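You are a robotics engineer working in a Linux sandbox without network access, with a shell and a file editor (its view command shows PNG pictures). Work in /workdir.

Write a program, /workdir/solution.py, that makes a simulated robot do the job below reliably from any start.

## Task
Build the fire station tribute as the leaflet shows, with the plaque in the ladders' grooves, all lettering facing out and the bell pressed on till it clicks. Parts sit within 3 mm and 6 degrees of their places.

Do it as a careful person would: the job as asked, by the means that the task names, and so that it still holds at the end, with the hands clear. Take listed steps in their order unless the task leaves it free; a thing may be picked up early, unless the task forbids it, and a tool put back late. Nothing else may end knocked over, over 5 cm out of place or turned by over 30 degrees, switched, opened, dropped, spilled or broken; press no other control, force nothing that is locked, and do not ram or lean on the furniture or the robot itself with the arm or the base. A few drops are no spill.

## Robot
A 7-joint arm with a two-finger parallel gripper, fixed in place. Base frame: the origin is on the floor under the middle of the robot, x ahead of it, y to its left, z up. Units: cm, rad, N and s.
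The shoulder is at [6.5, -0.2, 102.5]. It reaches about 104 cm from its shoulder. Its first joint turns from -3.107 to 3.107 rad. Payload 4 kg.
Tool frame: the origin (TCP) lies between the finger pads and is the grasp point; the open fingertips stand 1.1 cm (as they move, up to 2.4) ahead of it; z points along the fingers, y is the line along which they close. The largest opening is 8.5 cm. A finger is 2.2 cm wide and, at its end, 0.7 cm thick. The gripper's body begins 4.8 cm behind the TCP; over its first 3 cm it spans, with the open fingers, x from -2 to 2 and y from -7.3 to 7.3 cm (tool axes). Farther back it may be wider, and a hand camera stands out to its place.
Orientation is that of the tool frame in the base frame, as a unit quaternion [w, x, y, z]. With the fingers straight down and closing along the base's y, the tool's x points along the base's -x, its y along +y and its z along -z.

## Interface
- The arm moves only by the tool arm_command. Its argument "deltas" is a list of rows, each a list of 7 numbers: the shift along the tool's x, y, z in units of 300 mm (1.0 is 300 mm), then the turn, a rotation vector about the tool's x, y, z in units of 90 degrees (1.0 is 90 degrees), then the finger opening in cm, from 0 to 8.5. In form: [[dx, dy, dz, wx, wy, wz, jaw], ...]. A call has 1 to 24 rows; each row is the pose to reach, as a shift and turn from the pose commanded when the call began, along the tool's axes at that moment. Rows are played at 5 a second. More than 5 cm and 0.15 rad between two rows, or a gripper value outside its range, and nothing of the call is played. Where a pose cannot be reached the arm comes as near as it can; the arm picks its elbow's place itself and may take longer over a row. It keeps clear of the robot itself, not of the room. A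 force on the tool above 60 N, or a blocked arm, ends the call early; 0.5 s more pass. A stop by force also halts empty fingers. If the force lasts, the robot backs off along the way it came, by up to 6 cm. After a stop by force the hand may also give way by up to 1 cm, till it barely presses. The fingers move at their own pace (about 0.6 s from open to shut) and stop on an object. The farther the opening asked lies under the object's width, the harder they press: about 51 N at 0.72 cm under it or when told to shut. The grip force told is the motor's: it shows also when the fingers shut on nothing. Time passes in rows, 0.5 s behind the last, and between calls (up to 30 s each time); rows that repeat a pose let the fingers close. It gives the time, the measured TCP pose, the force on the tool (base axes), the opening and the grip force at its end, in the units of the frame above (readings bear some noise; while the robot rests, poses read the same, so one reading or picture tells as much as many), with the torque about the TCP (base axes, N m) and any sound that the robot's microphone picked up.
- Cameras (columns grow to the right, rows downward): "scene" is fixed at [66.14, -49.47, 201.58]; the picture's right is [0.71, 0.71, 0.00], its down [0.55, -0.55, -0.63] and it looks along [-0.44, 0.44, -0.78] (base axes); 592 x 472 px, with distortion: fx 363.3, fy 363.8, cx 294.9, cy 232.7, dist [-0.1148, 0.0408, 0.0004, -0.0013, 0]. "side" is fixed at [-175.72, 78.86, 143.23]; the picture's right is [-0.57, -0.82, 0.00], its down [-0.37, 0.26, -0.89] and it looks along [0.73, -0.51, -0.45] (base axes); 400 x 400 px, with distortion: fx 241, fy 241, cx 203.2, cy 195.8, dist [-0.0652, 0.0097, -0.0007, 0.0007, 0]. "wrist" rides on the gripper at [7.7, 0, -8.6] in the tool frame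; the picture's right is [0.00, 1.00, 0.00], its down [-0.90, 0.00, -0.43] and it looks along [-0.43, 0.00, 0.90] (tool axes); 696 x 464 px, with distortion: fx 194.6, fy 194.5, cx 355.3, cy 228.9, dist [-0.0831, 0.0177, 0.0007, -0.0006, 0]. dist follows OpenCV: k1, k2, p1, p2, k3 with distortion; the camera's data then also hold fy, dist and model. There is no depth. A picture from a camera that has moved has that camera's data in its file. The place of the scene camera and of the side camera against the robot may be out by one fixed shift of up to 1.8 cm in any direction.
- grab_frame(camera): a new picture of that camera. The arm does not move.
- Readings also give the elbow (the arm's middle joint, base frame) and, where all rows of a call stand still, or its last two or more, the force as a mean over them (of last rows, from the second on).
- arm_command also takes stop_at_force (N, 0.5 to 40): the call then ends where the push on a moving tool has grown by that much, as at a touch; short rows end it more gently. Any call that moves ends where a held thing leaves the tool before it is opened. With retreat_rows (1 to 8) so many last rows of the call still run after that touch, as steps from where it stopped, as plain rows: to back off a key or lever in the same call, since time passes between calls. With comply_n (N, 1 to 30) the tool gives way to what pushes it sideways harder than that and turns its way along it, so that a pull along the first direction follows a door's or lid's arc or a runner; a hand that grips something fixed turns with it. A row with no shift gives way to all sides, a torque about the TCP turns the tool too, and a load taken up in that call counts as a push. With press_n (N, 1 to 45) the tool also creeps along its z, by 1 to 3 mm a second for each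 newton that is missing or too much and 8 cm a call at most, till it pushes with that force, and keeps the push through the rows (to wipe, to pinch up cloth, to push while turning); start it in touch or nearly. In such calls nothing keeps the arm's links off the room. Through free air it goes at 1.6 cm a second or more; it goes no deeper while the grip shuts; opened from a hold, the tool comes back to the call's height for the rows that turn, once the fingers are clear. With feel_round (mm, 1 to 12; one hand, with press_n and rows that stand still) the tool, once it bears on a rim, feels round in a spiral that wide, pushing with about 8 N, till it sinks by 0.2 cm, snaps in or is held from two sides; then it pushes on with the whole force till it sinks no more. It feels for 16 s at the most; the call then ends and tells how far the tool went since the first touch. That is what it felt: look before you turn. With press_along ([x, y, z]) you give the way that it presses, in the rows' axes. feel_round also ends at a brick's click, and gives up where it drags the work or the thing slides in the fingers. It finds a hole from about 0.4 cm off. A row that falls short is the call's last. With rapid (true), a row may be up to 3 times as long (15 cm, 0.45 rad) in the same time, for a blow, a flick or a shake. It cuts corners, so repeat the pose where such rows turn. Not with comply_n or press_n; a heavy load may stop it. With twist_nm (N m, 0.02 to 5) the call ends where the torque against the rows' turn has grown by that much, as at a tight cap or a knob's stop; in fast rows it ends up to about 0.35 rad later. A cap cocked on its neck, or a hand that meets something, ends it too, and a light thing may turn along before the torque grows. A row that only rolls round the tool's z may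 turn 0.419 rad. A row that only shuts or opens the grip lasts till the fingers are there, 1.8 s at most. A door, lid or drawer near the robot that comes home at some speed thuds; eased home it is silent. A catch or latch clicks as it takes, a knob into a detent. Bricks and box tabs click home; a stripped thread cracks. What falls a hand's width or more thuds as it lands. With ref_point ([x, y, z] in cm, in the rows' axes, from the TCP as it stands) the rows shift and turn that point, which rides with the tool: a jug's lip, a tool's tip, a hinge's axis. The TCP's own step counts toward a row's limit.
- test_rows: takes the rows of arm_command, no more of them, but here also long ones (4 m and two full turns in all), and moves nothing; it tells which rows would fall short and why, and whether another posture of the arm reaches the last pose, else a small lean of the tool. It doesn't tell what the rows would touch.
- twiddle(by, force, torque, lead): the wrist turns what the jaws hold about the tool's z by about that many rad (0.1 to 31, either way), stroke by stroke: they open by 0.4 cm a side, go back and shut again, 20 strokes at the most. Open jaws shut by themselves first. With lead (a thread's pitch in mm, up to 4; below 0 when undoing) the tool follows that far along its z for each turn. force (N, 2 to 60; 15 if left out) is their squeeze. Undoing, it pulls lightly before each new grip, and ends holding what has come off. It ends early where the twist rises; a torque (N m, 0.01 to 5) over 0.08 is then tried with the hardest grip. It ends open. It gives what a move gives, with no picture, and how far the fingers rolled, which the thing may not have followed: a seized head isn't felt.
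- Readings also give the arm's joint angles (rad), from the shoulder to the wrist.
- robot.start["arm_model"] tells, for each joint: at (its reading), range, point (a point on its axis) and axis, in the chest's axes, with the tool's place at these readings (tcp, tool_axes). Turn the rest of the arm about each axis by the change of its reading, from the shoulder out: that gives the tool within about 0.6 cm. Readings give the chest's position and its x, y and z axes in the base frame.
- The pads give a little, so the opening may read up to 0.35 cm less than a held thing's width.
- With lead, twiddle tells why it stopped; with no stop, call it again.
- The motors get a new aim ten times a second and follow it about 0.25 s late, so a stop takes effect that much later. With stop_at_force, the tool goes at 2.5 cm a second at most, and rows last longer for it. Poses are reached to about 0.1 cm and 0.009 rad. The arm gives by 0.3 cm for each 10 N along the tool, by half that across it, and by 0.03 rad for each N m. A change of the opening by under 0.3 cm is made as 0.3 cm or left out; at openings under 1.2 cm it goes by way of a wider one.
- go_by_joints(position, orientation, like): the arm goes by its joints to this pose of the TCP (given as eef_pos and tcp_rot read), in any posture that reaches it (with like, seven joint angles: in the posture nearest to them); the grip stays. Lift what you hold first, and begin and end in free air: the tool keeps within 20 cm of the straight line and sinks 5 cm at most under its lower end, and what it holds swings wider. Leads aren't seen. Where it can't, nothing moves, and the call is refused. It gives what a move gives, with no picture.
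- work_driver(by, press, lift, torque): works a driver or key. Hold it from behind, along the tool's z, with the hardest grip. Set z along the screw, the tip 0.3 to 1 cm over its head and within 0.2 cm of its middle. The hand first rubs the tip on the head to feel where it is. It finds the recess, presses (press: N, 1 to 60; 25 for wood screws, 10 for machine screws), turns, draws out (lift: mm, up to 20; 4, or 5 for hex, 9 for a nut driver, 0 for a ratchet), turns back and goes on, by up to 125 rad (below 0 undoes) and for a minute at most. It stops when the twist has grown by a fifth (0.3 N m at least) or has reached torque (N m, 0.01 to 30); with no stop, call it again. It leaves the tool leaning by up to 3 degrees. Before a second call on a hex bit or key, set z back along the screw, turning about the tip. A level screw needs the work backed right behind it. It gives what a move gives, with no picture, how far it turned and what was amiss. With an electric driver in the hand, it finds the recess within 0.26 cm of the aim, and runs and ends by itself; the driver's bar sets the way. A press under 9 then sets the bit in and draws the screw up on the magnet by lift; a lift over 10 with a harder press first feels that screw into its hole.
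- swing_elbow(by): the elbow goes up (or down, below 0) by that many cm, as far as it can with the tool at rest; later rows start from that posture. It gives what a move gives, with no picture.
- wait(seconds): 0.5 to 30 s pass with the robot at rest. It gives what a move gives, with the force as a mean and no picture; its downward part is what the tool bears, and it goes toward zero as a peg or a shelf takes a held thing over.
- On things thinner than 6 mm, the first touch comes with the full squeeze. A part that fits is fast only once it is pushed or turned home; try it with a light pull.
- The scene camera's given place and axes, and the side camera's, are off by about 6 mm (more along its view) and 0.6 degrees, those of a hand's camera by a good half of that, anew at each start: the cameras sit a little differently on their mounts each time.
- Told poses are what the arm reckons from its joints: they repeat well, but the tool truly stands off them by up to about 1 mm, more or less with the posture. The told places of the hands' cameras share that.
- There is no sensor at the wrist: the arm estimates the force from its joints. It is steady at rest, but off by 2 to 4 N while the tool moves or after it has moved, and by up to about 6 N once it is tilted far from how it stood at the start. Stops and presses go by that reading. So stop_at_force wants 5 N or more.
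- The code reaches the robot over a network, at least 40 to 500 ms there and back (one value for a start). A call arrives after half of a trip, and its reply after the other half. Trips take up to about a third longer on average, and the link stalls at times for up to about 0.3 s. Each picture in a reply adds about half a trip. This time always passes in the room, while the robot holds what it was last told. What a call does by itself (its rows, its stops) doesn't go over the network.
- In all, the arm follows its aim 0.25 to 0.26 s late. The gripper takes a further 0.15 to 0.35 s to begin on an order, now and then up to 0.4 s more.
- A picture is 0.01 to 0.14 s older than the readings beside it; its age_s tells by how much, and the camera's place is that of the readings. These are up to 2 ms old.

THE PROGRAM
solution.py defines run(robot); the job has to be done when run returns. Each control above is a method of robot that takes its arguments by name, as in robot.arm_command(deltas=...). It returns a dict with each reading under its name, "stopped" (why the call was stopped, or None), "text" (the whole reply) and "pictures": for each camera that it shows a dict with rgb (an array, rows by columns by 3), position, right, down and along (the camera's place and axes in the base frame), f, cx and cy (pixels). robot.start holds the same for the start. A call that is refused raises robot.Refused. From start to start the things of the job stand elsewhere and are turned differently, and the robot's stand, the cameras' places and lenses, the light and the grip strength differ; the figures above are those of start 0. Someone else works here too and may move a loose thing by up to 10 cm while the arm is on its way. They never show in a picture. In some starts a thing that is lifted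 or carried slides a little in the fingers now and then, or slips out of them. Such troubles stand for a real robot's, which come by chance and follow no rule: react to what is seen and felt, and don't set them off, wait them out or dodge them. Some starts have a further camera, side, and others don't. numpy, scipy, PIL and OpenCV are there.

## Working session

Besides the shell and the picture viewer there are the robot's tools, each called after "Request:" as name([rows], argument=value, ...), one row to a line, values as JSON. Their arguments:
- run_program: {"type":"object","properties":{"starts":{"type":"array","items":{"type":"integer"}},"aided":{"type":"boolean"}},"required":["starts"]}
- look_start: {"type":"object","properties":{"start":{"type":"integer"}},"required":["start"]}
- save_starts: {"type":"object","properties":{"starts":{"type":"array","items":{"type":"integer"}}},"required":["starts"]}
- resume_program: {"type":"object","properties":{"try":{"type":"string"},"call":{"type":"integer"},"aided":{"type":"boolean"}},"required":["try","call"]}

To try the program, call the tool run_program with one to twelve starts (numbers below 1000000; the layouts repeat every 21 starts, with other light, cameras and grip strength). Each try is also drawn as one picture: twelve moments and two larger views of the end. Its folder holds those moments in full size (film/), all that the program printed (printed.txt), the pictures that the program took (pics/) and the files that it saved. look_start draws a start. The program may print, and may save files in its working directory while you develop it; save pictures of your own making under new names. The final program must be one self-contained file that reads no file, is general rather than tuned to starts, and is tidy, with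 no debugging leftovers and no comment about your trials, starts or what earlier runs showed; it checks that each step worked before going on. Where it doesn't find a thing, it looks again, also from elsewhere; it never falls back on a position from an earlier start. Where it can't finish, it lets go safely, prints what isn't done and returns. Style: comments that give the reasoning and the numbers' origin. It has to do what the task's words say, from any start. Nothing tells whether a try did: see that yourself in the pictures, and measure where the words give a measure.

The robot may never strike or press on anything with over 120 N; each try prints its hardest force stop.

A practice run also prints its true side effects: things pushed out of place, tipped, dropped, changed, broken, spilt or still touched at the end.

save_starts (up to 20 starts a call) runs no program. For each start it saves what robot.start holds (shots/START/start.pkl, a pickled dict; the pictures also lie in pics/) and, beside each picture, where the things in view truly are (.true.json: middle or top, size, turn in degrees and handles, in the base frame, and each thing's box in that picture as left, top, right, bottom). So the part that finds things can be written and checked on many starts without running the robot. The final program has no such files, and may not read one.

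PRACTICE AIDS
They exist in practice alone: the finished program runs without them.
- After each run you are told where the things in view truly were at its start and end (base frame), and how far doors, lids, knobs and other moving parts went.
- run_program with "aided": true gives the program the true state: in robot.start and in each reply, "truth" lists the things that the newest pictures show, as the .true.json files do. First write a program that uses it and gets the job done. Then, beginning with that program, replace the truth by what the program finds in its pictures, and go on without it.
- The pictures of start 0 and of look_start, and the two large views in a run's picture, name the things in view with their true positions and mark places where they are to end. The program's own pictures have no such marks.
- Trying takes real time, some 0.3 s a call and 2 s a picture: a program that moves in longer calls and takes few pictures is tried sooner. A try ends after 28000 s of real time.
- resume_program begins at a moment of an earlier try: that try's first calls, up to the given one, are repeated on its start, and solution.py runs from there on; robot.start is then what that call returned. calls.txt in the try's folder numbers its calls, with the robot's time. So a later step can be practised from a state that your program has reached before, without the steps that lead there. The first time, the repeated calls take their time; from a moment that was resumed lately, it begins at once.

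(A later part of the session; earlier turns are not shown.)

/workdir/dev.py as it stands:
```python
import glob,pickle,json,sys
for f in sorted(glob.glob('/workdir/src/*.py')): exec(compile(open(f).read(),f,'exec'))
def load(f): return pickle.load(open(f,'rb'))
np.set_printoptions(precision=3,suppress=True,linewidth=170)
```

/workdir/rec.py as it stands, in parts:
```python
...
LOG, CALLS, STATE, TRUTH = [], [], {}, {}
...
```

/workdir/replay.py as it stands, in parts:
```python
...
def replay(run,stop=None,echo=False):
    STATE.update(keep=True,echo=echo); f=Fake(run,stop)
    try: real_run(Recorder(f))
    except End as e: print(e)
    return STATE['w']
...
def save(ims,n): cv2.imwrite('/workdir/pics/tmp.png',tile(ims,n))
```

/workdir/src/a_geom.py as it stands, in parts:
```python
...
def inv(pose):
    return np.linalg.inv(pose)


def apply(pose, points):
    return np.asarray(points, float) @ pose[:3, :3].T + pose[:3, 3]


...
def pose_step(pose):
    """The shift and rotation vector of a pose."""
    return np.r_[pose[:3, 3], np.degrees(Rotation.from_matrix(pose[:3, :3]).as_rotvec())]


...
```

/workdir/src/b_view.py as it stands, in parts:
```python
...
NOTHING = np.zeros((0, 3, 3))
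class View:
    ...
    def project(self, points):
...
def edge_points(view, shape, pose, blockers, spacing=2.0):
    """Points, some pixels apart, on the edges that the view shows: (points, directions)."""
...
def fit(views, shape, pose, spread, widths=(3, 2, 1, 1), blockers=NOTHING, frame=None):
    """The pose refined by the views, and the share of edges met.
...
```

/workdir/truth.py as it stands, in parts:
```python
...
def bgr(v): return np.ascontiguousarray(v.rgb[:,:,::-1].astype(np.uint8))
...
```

```bash
cd /workdir && cat runs/016_start6/log.txt | cut -c1-170 | grep -v -e ' grip ' -e before -e examine -e letters -e upright| sed -n '1,200p' | grep -v -e gripped | head -64
```

```text
  18                  start    
  42 black name plate seen     err[-0.08  0.23 -0.01] yaw0 tilt0 off=[-12.18 -11.48  -0.5   -0.02   0.    59.97]
  53 black name plate hover    err[-0.    0.22 -0.09] yaw0 tilt0 shifted=[-0.02 -0.02  0.03  0.   -0.   -0.02]
  58 black name plate lower    height=-0.05 force=[ 0.7 -1.   1.3] stopped=None off=[-0.05 -0.06 -0.05 -0.28  0.14  0.1 ]
  65 black name plate seen     err[ 0.04  0.2  -0.01] yaw0 tilt0 off=[ 0.03 -0.05  0.   -0.02 -0.    0.3 ]
  70 gold name plate  seen     err[-0.08  0.24 -0.01] yaw0 tilt0 off=[-22.63  -5.4   -0.5   -0.01   0.01  -0.11]
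  81 gold name plate  hover    err[-0.07  0.18  0.01] yaw0 tilt2 shifted=[-0.01  0.01  0.05  0.    0.    0.07]
  83 gold name plate  lower    height=0.62 force=[ 0.4 -0.9 -1.1] stopped=stopped in row 4: the force on the tool changed by as much as was asked; the commanded pose now 
  93 gold name plate  lower    height=0.64 force=[ 0.5 -1.2  0.3] stopped=stopped in row 4: the force on the tool changed by as much as was asked; the commanded pose now 
  94                  event    heard=None stopped=stopped in row 2: it sank and bears again, or is held from two sides; the commanded pose is now the measured one
  94 gold name plate  feel     height=-0.04 off=[ 0.02 -0.1  -0.04  0.6   0.15 -0.61]
 101 gold name plate  seen     err[ 0.09  0.15 -0.01] yaw-0 tilt1 off=[ 0.06 -0.02  0.   -0.01  0.01 -0.6 ]
 106 white name plate seen     err[ 0.01  0.24 -0.01] yaw0 tilt0 off=[-16.45  24.11  -0.5   -0.01   0.02 -59.9 ]
 116 white name plate hover    err[ 0.09  0.25 -0.02] yaw-0 tilt2 shifted=[-0.04 -0.02  0.03  0.   -0.    0.01]
 126 white name plate lower    height=-0.0 force=[-0.1 -0.8  2.4] stopped=None off=[ 0.02  0.05 -0.   -0.15 -0.14 -0.07]
 134 white name plate seen     err[ 0.06  0.24 -0.  ] yaw0 tilt0 off=[-0.03 -0.01  0.    0.    0.02 -0.01]
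 139 digit 2          seen     err[-0.05  0.22 -0.01] yaw0 tilt0 off=[-30.15  -1.25  -2.6   -0.02  -0.   -82.81]
 149 digit 2          hover    err[ 0.04  0.25 -0.  ] yaw-0 tilt0 shifted=[-0.02  0.03  0.06  0.    0.    0.08]
 153 digit 2          lower    height=-0.02 force=[ 0.7 -1.4  2.9] stopped=None off=[-0.02  0.04 -0.02  0.17 -0.01  0.14]
 160 digit 2          seen     err[ 0.03  0.2  -0.01] yaw0 tilt0 off=[-0.03  0.07  0.   -0.01  0.01 -0.04]
 165 digit 4          seen     err[ 0.06  0.26 -0.01] yaw0 tilt0 off=[-17.36   2.21  -2.6   -0.02  -0.   -98.98]
 176 digit 4          hover    err[ 0.02  0.2  -0.03] yaw-0 tilt1 shifted=[0.02 0.   0.06 0.   0.   0.01]
 182 digit 4          lower    height=0.36 force=[ 0.7 -0.9 -0.6] stopped=stopped in row 4: the force on the tool changed by as much as was asked; the commanded pose now 
 185 digit 4          lower    height=0.35 force=[ 0.9 -0.8 -0.9] stopped=stopped in row 4: the force on the tool changed by as much as was asked; the commanded pose now 
 186 digit 4          feel     height=0.03 off=[ 0.05 -0.41  0.03  0.31 -1.03 -1.62]
 193 digit 4          seen     err[ 0.04  0.17 -0.  ] yaw1 tilt0 off=[ 0.08 -0.44  0.   -0.01  0.01 -0.59]
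 203 digit 4          lower    height=-0.05 force=[ 0.  -1.4  2.4] stopped=None off=[-0.22  0.03 -0.05 -0.03  0.41 -0.16]
 211 digit 4          seen     err[ 0.12  0.12 -0.  ] yaw1 tilt0 off=[11.32 -8.94 -2.6  -0.    0.02 68.58]
 222 digit 4          hover    err[ 0.07  0.17 -0.  ] yaw0 tilt0 shifted=[ 0.11 -0.37  0.02 -0.   -0.   -0.41]
 225 digit 4          lower    height=0.02 force=[ 0.8 -1.4  3.7] stopped=None off=[ 0.    0.05  0.02 -0.18  0.11 -0.21]
 232 digit 4          seen     err[ 0.2   0.56 -0.  ] yaw1 tilt0 off=[-0.01  0.01  0.   -0.01  0.01 -0.36]
 237 hydrant          seen     err[ 0.09 -0.02  0.04] yaw-122 tilt0 off=[-24.98 -10.06  -2.4    0.     0.02 105.4 ]
 248 hydrant          hover    err[-0.33  0.15 -0.02] yaw-121 tilt1 shifted=[ 0.  0.  0. -0. -0. -0.]
 252 hydrant          lower    height=0.61 force=[ 0.3 -0.2  0.7] stopped=stopped in row 4: the force on the tool changed by as much as was asked; the commanded pose now 
 258 hydrant          lower    height=0.61 force=[ 1.2 -1.1  0.6] stopped=stopped in row 4: the force on the tool changed by as much as was asked; the commanded pose now 
 259                  event    heard=None stopped=stopped in row 2: it sank and bears again, or is held from two sides; the commanded pose is now the measured one
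 259 hydrant          feel     height=-0.0 off=[ 0.11 -0.46 -0.   -0.5  -0.2  -0.04]
 266 hydrant          seen     err[-0.15  0.39  0.04] yaw-119 tilt0 off=[-0.03  0.04  0.   -0.01  0.01  3.07]
 271 left ladder      seen     err[0.04 0.16 0.  ] yaw1 tilt0 off=[21.48  3.33 -1.6  -0.01  0.01  1.06]
 281 left ladder      hover    err[0.02 0.16 0.01] yaw0 tilt0 shifted=[ 0.14 -0.35 -0.   -0.   -0.   -0.47]
 286 left ladder      lower    height=-0.01 force=[ 0.8 -0.6  2.2] stopped=None off=[-0.    0.03 -0.01  0.    0.   -0.05]
 293 left ladder      seen     err[ 0.13  0.59 -0.  ] yaw2 tilt0 off=[ 0.02  0.07  0.   -0.01  0.01  0.58]
 298 right ladder     seen     err[0.06 0.16 0.  ] yaw1 tilt0 off=[ -21.18   -3.32   -1.6     0.02    0.02 -179.37]
 309 right ladder     hover    err[0.02 0.17 0.  ] yaw0 tilt0 shifted=[-0.22  0.4   0.02  0.    0.   -0.44]
 322 right ladder     lower    height=1.24 force=[ 0.3 -1.7 -0.6] stopped=stopped in row 5: the force on the tool changed by as much as was asked; the commanded pose now 
 328 right ladder     lower    height=1.3 force=[ 0.3 -1.3 -0.9] stopped=stopped in row 5: the force on the tool changed by as much as was asked; the commanded pose now l
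 329                  event    heard=None stopped=stopped in row 2: it sank and bears again, or is held from two sides; the commanded pose is now the measured one
 329 right ladder     feel     height=-0.04 off=[ 0.02  0.05 -0.04  1.17  0.   -0.14]
 336 right ladder     seen     err[ 0.15  0.65 -0.  ] yaw2 tilt0 off=[ 0.03  0.04  0.    0.01 -0.01  0.4 ]
 341 plaque           seen     err[ 0.08  0.22 -0.  ] yaw0 tilt0 off=[21.5  -5.66 -3.   -0.01  0.01 -0.08]
 351 plaque           hover    err[ 0.03  0.2  -0.13] yaw0 tilt0 shifted=[ 0.2  -0.36  0.01 -0.   -0.   -0.29]
 354 plaque           lower    height=-0.07 force=[ 1.3 -0.4  0.4] stopped=None off=[-0.06 -0.03 -0.07  0.14  0.03 -0.26]
 361 plaque           seen     err[0.26 0.56 0.08] yaw0 tilt0 off=[ 0.02  0.05  0.09  1.03  0.36 -0.05]
 365 beam             seen     err[ 0.09  0.16 -0.  ] yaw-0 tilt0 off=[ 23.51 -15.32 -10.6   -0.02   0.   -60.35]
 376 beam             hover    err[0.06 0.13 0.  ] yaw-0 tilt1 shifted=[ 0.2  -0.35  0.01 -0.   -0.   -0.29]
 379 beam             lower    height=0.03 force=[ 2.4 -0.5  3. ] stopped=None off=[ 0.01  0.09  0.03  0.16 -0.05  0.16]
 386 beam             seen     err[ 0.19  0.36 -0.18] yaw-0 tilt0 off=[ 0.07 -0.11 -0.17  1.22  0.08 -0.28]
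 396 beam             hover    err[-0.07  0.28 -0.16] yaw-0 tilt0 shifted=[ 0.18 -0.38 -0.01 -0.   -0.   -0.41]
 400 beam             lower    height=-0.15 force=[ 1.3 -0.8 -0.4] stopped=None off=[ 0.    0.05 -0.15  0.2   0.04  0.03]
 407 beam             seen     err[ 0.19  0.4  -0.16] yaw-0 tilt0 off=[ 0.18 -0.09 -0.16  1.14  0.08 -0.36]
 417 beam             hover    err[-0.06  0.28 -0.18] yaw-0 tilt0 shifted=[ 0.17 -0.36 -0.01 -0.   -0.   -0.42]
 421 beam             lower    height=-0.16 force=[ 1.1 -0.2  0. ] stopped=None off=[ 0.01  0.04 -0.16  0.1  -0.11  0.14]
 428 beam             seen     err[ 0.08  0.39 -0.16] yaw-0 tilt0 off=[ 0.19 -0.1  -0.15  1.13  0.09 -0.29]
 438 beam             hover    err[-0.06  0.22 -0.24] yaw-0 tilt1 shifted=[ 0.17 -0.39 -0.01 -0.   -0.   -0.42]
```

View /workdir/runs/016_start0/film.png

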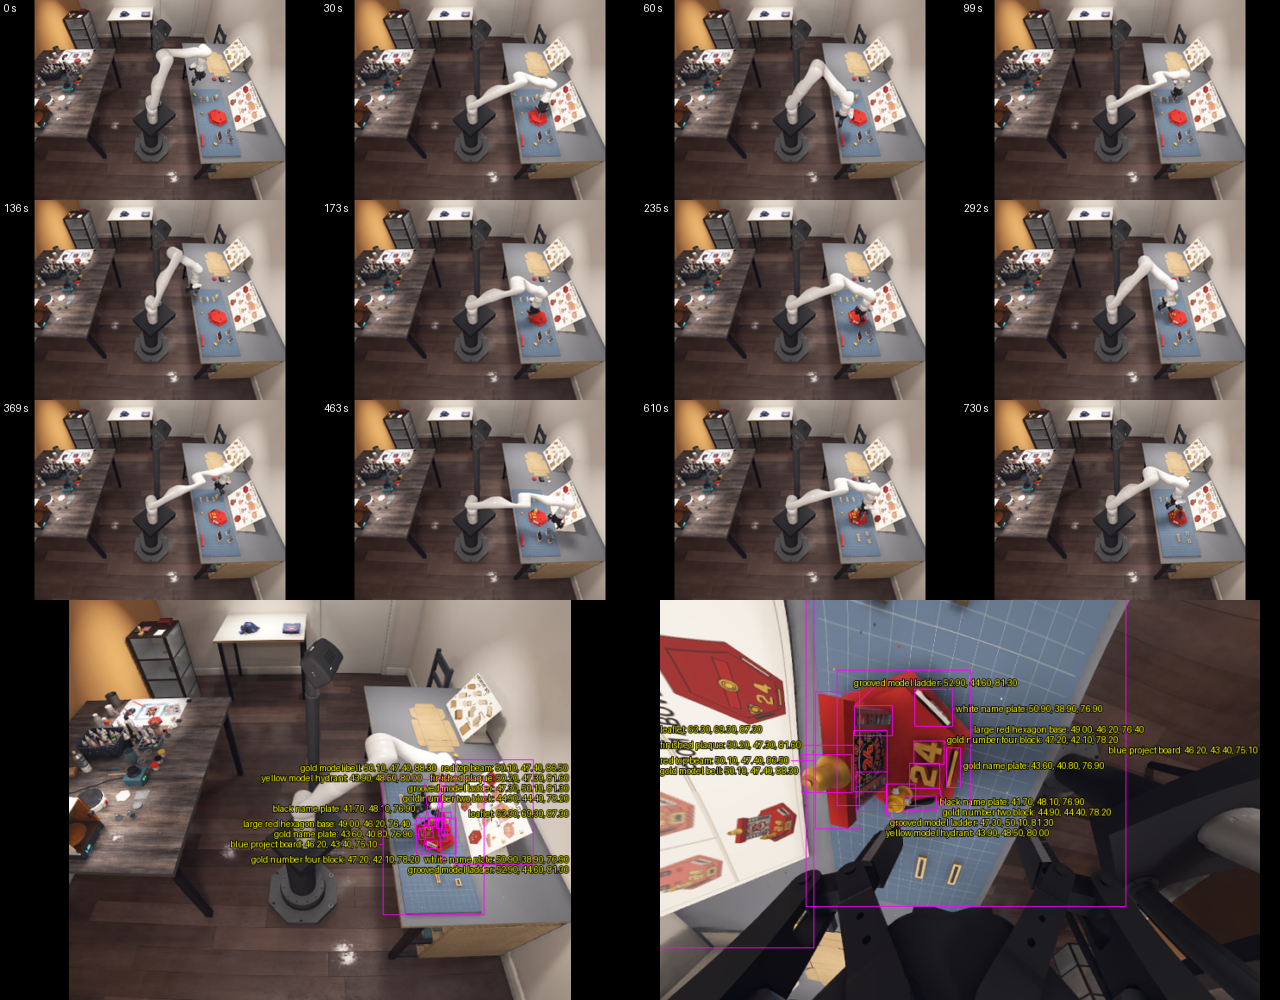

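```bash
cd /workdir && cat > q.py <<'E'
from replay import *
w=replay('016_start0')
V=[x for x in STATE['views'] if x[1]=='hover']
pickle.dump((w.bench.base,[(n,tag,p.name,dict(v.__dict__,rgb=v.rgb.astype(np.uint8),layers=None),pose) for n,tag,p,v,pose in STATE['views']]),open('runs/016_start0/views.pkl','wb'))
ims=[]
for n,tag,p,v,pose in V:
    if 'white' in p.name or 'right' in p.name: continue
    held=inv(v.tool)@pose
    q,met=fit([v],p.shape,pose,[.3,.03,.3,1,5,1],(3,2,1,1),frame=v.tool)
    print(n,p.name,round(met,2),pose_step(inv(v.tool)@q@inv(held)))
    im=bgr(v); px=v.project(apply(pose,edge_points(v,p.shape,pose,NOTHING,3)[0]))
    im=cv2.resize(im[130:360,255:455],None,fx=2,fy=2,interpolation=cv2.INTER_CUBIC)
    for a,b in px: cv2.circle(im,(int((a-255+.5)*2),int((b-130+.5)*2)),0,(0,255,0),-1)
    ims.append(im)
save(ims,5)
E
python q.py
```

```text
53 black name plate 0.39 [-0.1   0.01  0.1  -0.31  0.28  0.28]
78 gold name plate 0.55 [ 0.   -0.01  0.07  0.17 -1.04  0.28]
138 digit 2 0.63 [-0.14 -0.    0.16  0.39  0.09 -0.15]
166 digit 4 0.8 [ 0.    0.    0.11  0.16 -1.37 -0.  ]
195 hydrant 0.4 [ 0.09  0.01 -0.17  0.85 -0.17  0.06]
221 hydrant 0.37 [ 0.24 -0.   -0.31 -0.75 -1.59  0.04]
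249 left ladder 0.44 [-0.05 -0.01  0.04  0.33 -0.46  0.07]
301 plaque 0.62 [-0.11  0.    0.01  0.09  0.16  0.13]
328 beam 0.59 [-0.02  0.01  0.01 -0.05  0.05 -0.1 ]
354 bell 0.57 [ 0.06 -0.   -0.11  0.09  0.31  0.01]
```

View /workdir/pics/tmp.png

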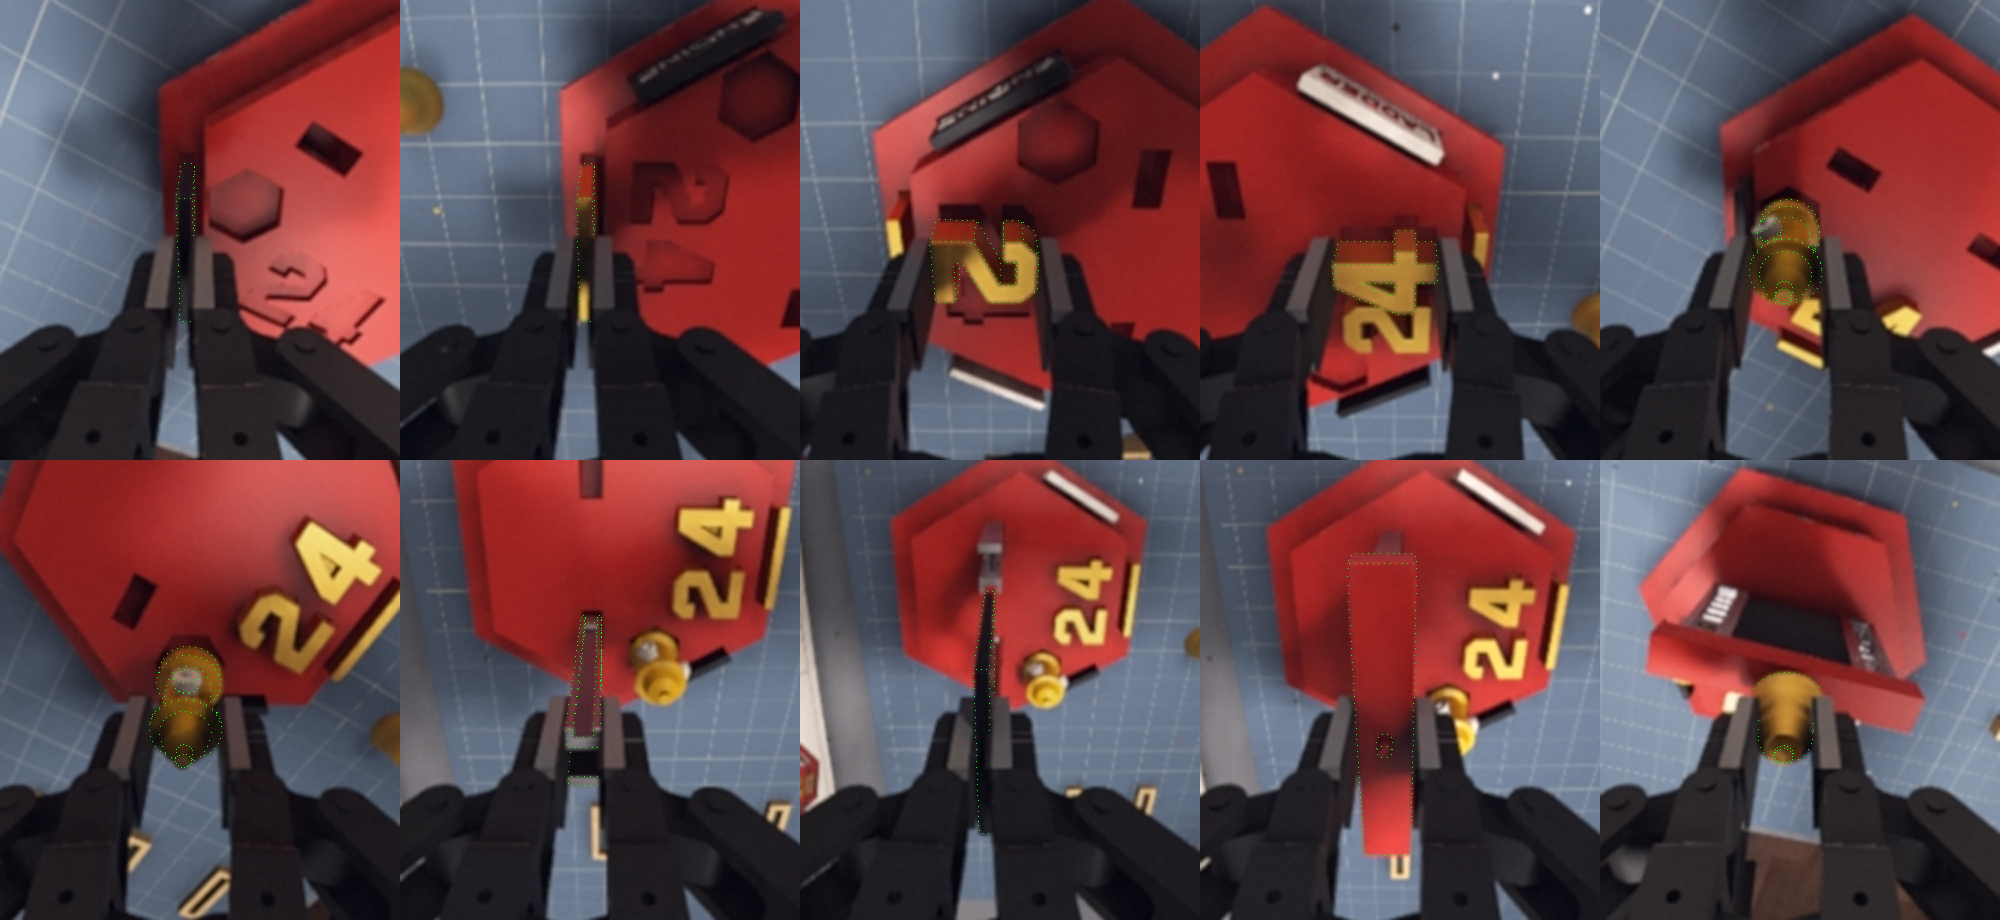

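```bash
cd /workdir && grep -h "event" runs/016*/log.txt | cut -c20-200 | sort | uniq -c; sed -n '/ 182 digit 4/,/ 186 digit 4/p;/  83 gold/,/  94 gold/p' runs/016_start6/log.txt | sed 's/stopped=.*off/off/' | cut -c1-200; python - <<'E'
import pickle
c=pickle.load(open('/workdir/runs/016_start1/calls.pkl','rb'))
for n,k,o in c[-2:]:
    print(n,{a:b for a,b in o.items() if a not in('pictures','truth','text')})
    print([ (t['name'],t['centre'],t['tilt']) for t in (o['truth']['things'] if isinstance(o['truth'],dict) else o['truth']) if 'two' in t['name']])
E
```

```text
      1    event    heard=None stopped=stopped in row 12: the held thing left the tool; the commanded pose is now the measured one
      4    event    heard=None stopped=stopped in row 2: it sank and bears again, or is held from two sides; the commanded pose is now the measured one
      1    event    heard=snap stopped=None
  83 gold name plate  lower    height=0.62 force=[ 0.4 -0.9 -1.1] off=[ 0.03 -0.01  0.62  0.01 -0.22  0.11]
  93 gold name plate  lower    height=0.64 force=[ 0.5 -1.2  0.3] off=[ 0.04  0.03  0.64 -0.02  0.14  0.16]
  94                  event    heard=None stopped=stopped in row 2: it sank and bears again, or is held from two sides; the commanded pose is now the measured one
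  94 gold name plate  feel     height=-0.04 off=[ 0.02 -0.1  -0.04  0.6   0.15 -0.61]
 182 digit 4          lower    height=0.36 force=[ 0.7 -0.9 -0.6] off=[ 0.04  0.05  0.36 -0.1  -0.34  0.02]
 185 digit 4          lower    height=0.35 force=[ 0.9 -0.8 -0.9] off=[ 0.04 -0.03  0.35 -0.1  -0.34  0.02]
 186 digit 4          feel     height=0.03 off=[ 0.05 -0.41  0.03  0.31 -1.03 -1.62]
arm_command {'stopped': None, 't': 314.6, 'eef_pos': [21.08, 38.52, 78.89], 'tcp_rot': [-0.001, 0.809, 0.588, 0.001], 'force': [0.1, -0.7, 1.0], 'mean force': [0.05, -0.75, 1.03], 'moment': [0.1, -0.15, 0.0], 'finger_gap': 3.41, 'finger_force': 47.3, 'joint angles': [0.962, 0.661, -0.333, 1.948, 0.37, 0.59, -0.281], 'elbow': [21.19, 20.71, 135.8], "joints allow a turn about the tool's z of": [4.014, -4.014], 'chest position': [0.01, -0.0, 102.48], 'chest axes': [[1.0, 0.0, 0.0], [0.0, 1.0, 0.0], [0.0, 0.0, 1.0]]}
[('gold number two block', [21.0, 38.5, 76.4], 0)]
arm_command {'stopped': 'stopped in row 12: the held thing left the tool; the commanded pose is now the measured one', 't': 317.8, 'eef_pos': [37.77, 40.41, 84.21], 'tcp_rot': [-0.002, 0.477, 0.879, 0.001], 'force': [0.8, -0.9, 1.7], 'moment': [0.04, -0.02, 0.15], 'finger_gap': 0.0, 'finger_force': 36.8, 'joint angles': [0.539, 0.791, -0.621, 1.539, 0.517, 0.977, 0.834], 'elbow': [31.81, 14.6, 132.38], "joints allow a turn about the tool's z of": [5.061, -2.618], 'chest position': [0.01, -0.0, 102.48], 'chest axes': [[1.0, 0.0, 0.0], [0.0, 1.0, 0.0], [0.0, 0.0, 1.0]], 'stopped in row 12': 'the held thing left the tool; the commanded pose is now the measured one'}
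[('gold number two block', [33.8, 40.7, 75.6], 0)]
```

```bash
cd /workdir && cat > q.py <<'E'
from replay import *
for run in ('016_start6','016_start1'):
    STATE.clear()
    try: w=replay(run,380)
    except Exception as e: print(repr(e)); w=STATE['w']
    pickle.dump((w.bench.base,[(n,tag,p.name,dict(v.__dict__,rgb=v.rgb.astype(np.uint8),layers=None),pose) for n,tag,p,v,pose in STATE['views']]),open(f'runs/{run}/views.pkl','wb'))
    for n,tag,p,v,pose in STATE['views']:
        if tag=='before': continue
        held=inv(v.tool)@pose
        q,met=fit([v],p.shape,pose,[.03,.1,.03,3,3,2],(3,2,1,1),frame=v.tool)
        print(n,p.name[:10],tag,round(met,2),pose_step(inv(v.tool)@q@inv(held)),'foot',(inv(v.tool)@q)[:3,3]-held[:3,3])
    CALLS.clear()
E
python q.py
```

```text
stop
50 black name gripped 0.51 [-0.    0.04 -0.    0.45 -0.51 -0.14] foot [-0.05  0.   -0.  ]
53 black name hover 0.49 [-0.    0.02  0.   -0.41 -0.63  0.33] foot [-0.06  0.06 -0.  ]
78 gold name  gripped 0.63 [-0.    0.02 -0.   -0.29 -0.56 -0.23] foot [-0.05  0.05 -0.  ]
81 gold name  hover 0.71 [-0.01 -0.    0.   -1.34 -0.82  0.03] foot [-0.08  0.11 -0.  ]
113 white name gripped 0.77 [ 0.   -0.01  0.   -1.23 -1.18 -0.79] foot [-0.1  0.1 -0. ]
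116 white name hover 0.67 [-0.01 -0.01 -0.   -1.16 -0.71 -0.1 ] foot [-0.07  0.09 -0.  ]
146 digit 2 gripped 0.56 [-0.01  0.04  0.    0.34 -0.24  0.05] foot [-0.02  0.03  0.  ]
149 digit 2 hover 0.64 [-0.02  0.04 -0.    0.53 -0.5   0.29] foot [-0.05  0.01 -0.  ]
173 digit 4 gripped 0.6 [ 0.01  0.03  0.01  0.58 -1.22 -0.44] foot [-0.05 -0.    0.02]
176 digit 4 hover 0.73 [-0.01  0.01 -0.   -0.02 -0.67 -0.35] foot [-0.04  0.01  0.  ]
200 digit 4 gripped 0.63 [ 0.01  0.03  0.01  0.08 -1.61  0.14] foot [-0.07  0.02 -0.  ]
219 digit 4 gripped 0.55 [-0.    0.02  0.   -0.4  -0.48 -0.05] foot [-0.03  0.04 -0.  ]
222 digit 4 hover 0.74 [ 0.01  0.03  0.01 -0.19 -1.35  0.19] foot [-0.06  0.04 -0.  ]
244 hydrant gripped 0.43 [ 0.    0.05 -0.01  0.96 -0.06  0.  ] foot [-0.   -0.05 -0.01]
248 hydrant hover 0.45 [-0.02  0.02 -0.02  0.54  0.22  0.46] foot [ 0.01 -0.04 -0.02]
278 left ladde gripped 0.47 [-0.01  0.04 -0.01  0.11 -0.01 -0.12] foot [-0.02  0.02 -0.01]
281 left ladde hover 0.48 [-0.02  0.04 -0.01  0.11  1.76 -0.41] foot [ 0.29  0.02 -0.02]
305 right ladd gripped 0.51 [-0.03  0.04 -0.02  0.2   0.07 -0.31] foot [-0.01  0.   -0.02]
309 right ladd hover 0.47 [-0.02  0.04 -0.01  0.37 -0.55  0.03] foot [-0.12 -0.03 -0.01]
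348 plaque gripped 0.42 [-0.    0.06 -0.    0.16  1.75 -1.16] foot [ 0.23  0.03 -0.01]
351 plaque hover 0.59 [-0.    0.07 -0.    0.1  -0.61 -1.  ] foot [-0.09  0.05 -0.  ]
373 beam gripped 0.77 [ 0.02  0.01  0.01 -0.04  0.24 -0.17] foot [0.03 0.01 0.01]
376 beam hover 0.6 [ 0.02  0.01  0.01 -0.24  0.37 -0.28] foot [0.03 0.03 0.01]
Stuck('found no way to carry the digit 2')
49 black name gripped 0.59 [-0.    0.01 -0.    0.68 -0.43 -0.  ] foot [-0.04 -0.05 -0.  ]
52 black name hover 0.57 [-0.   -0.04  0.   -0.43 -0.75 -0.52] foot [-0.07  0.   -0.  ]
80 gold name  gripped 0.65 [-0.   -0.03 -0.   -0.02  0.19 -0.91] foot [ 0.02 -0.02 -0.  ]
83 gold name  hover 0.67 [-0.    0.13 -0.    2.37  0.25 -0.82] foot [ 0.02 -0.08 -0.01]
109 white name gripped 0.87 [-0.01 -0.01 -0.   -1.43 -0.47 -0.86] foot [-0.05  0.12 -0.  ]
112 white name hover 0.74 [-0.01  0.01 -0.   -0.97 -0.39 -0.71] foot [-0.04  0.1  -0.  ]
136 digit 2 gripped 0.54 [-0.01  0.04  0.    0.78  0.63 -0.21] foot [ 0.02 -0.    0.  ]
```

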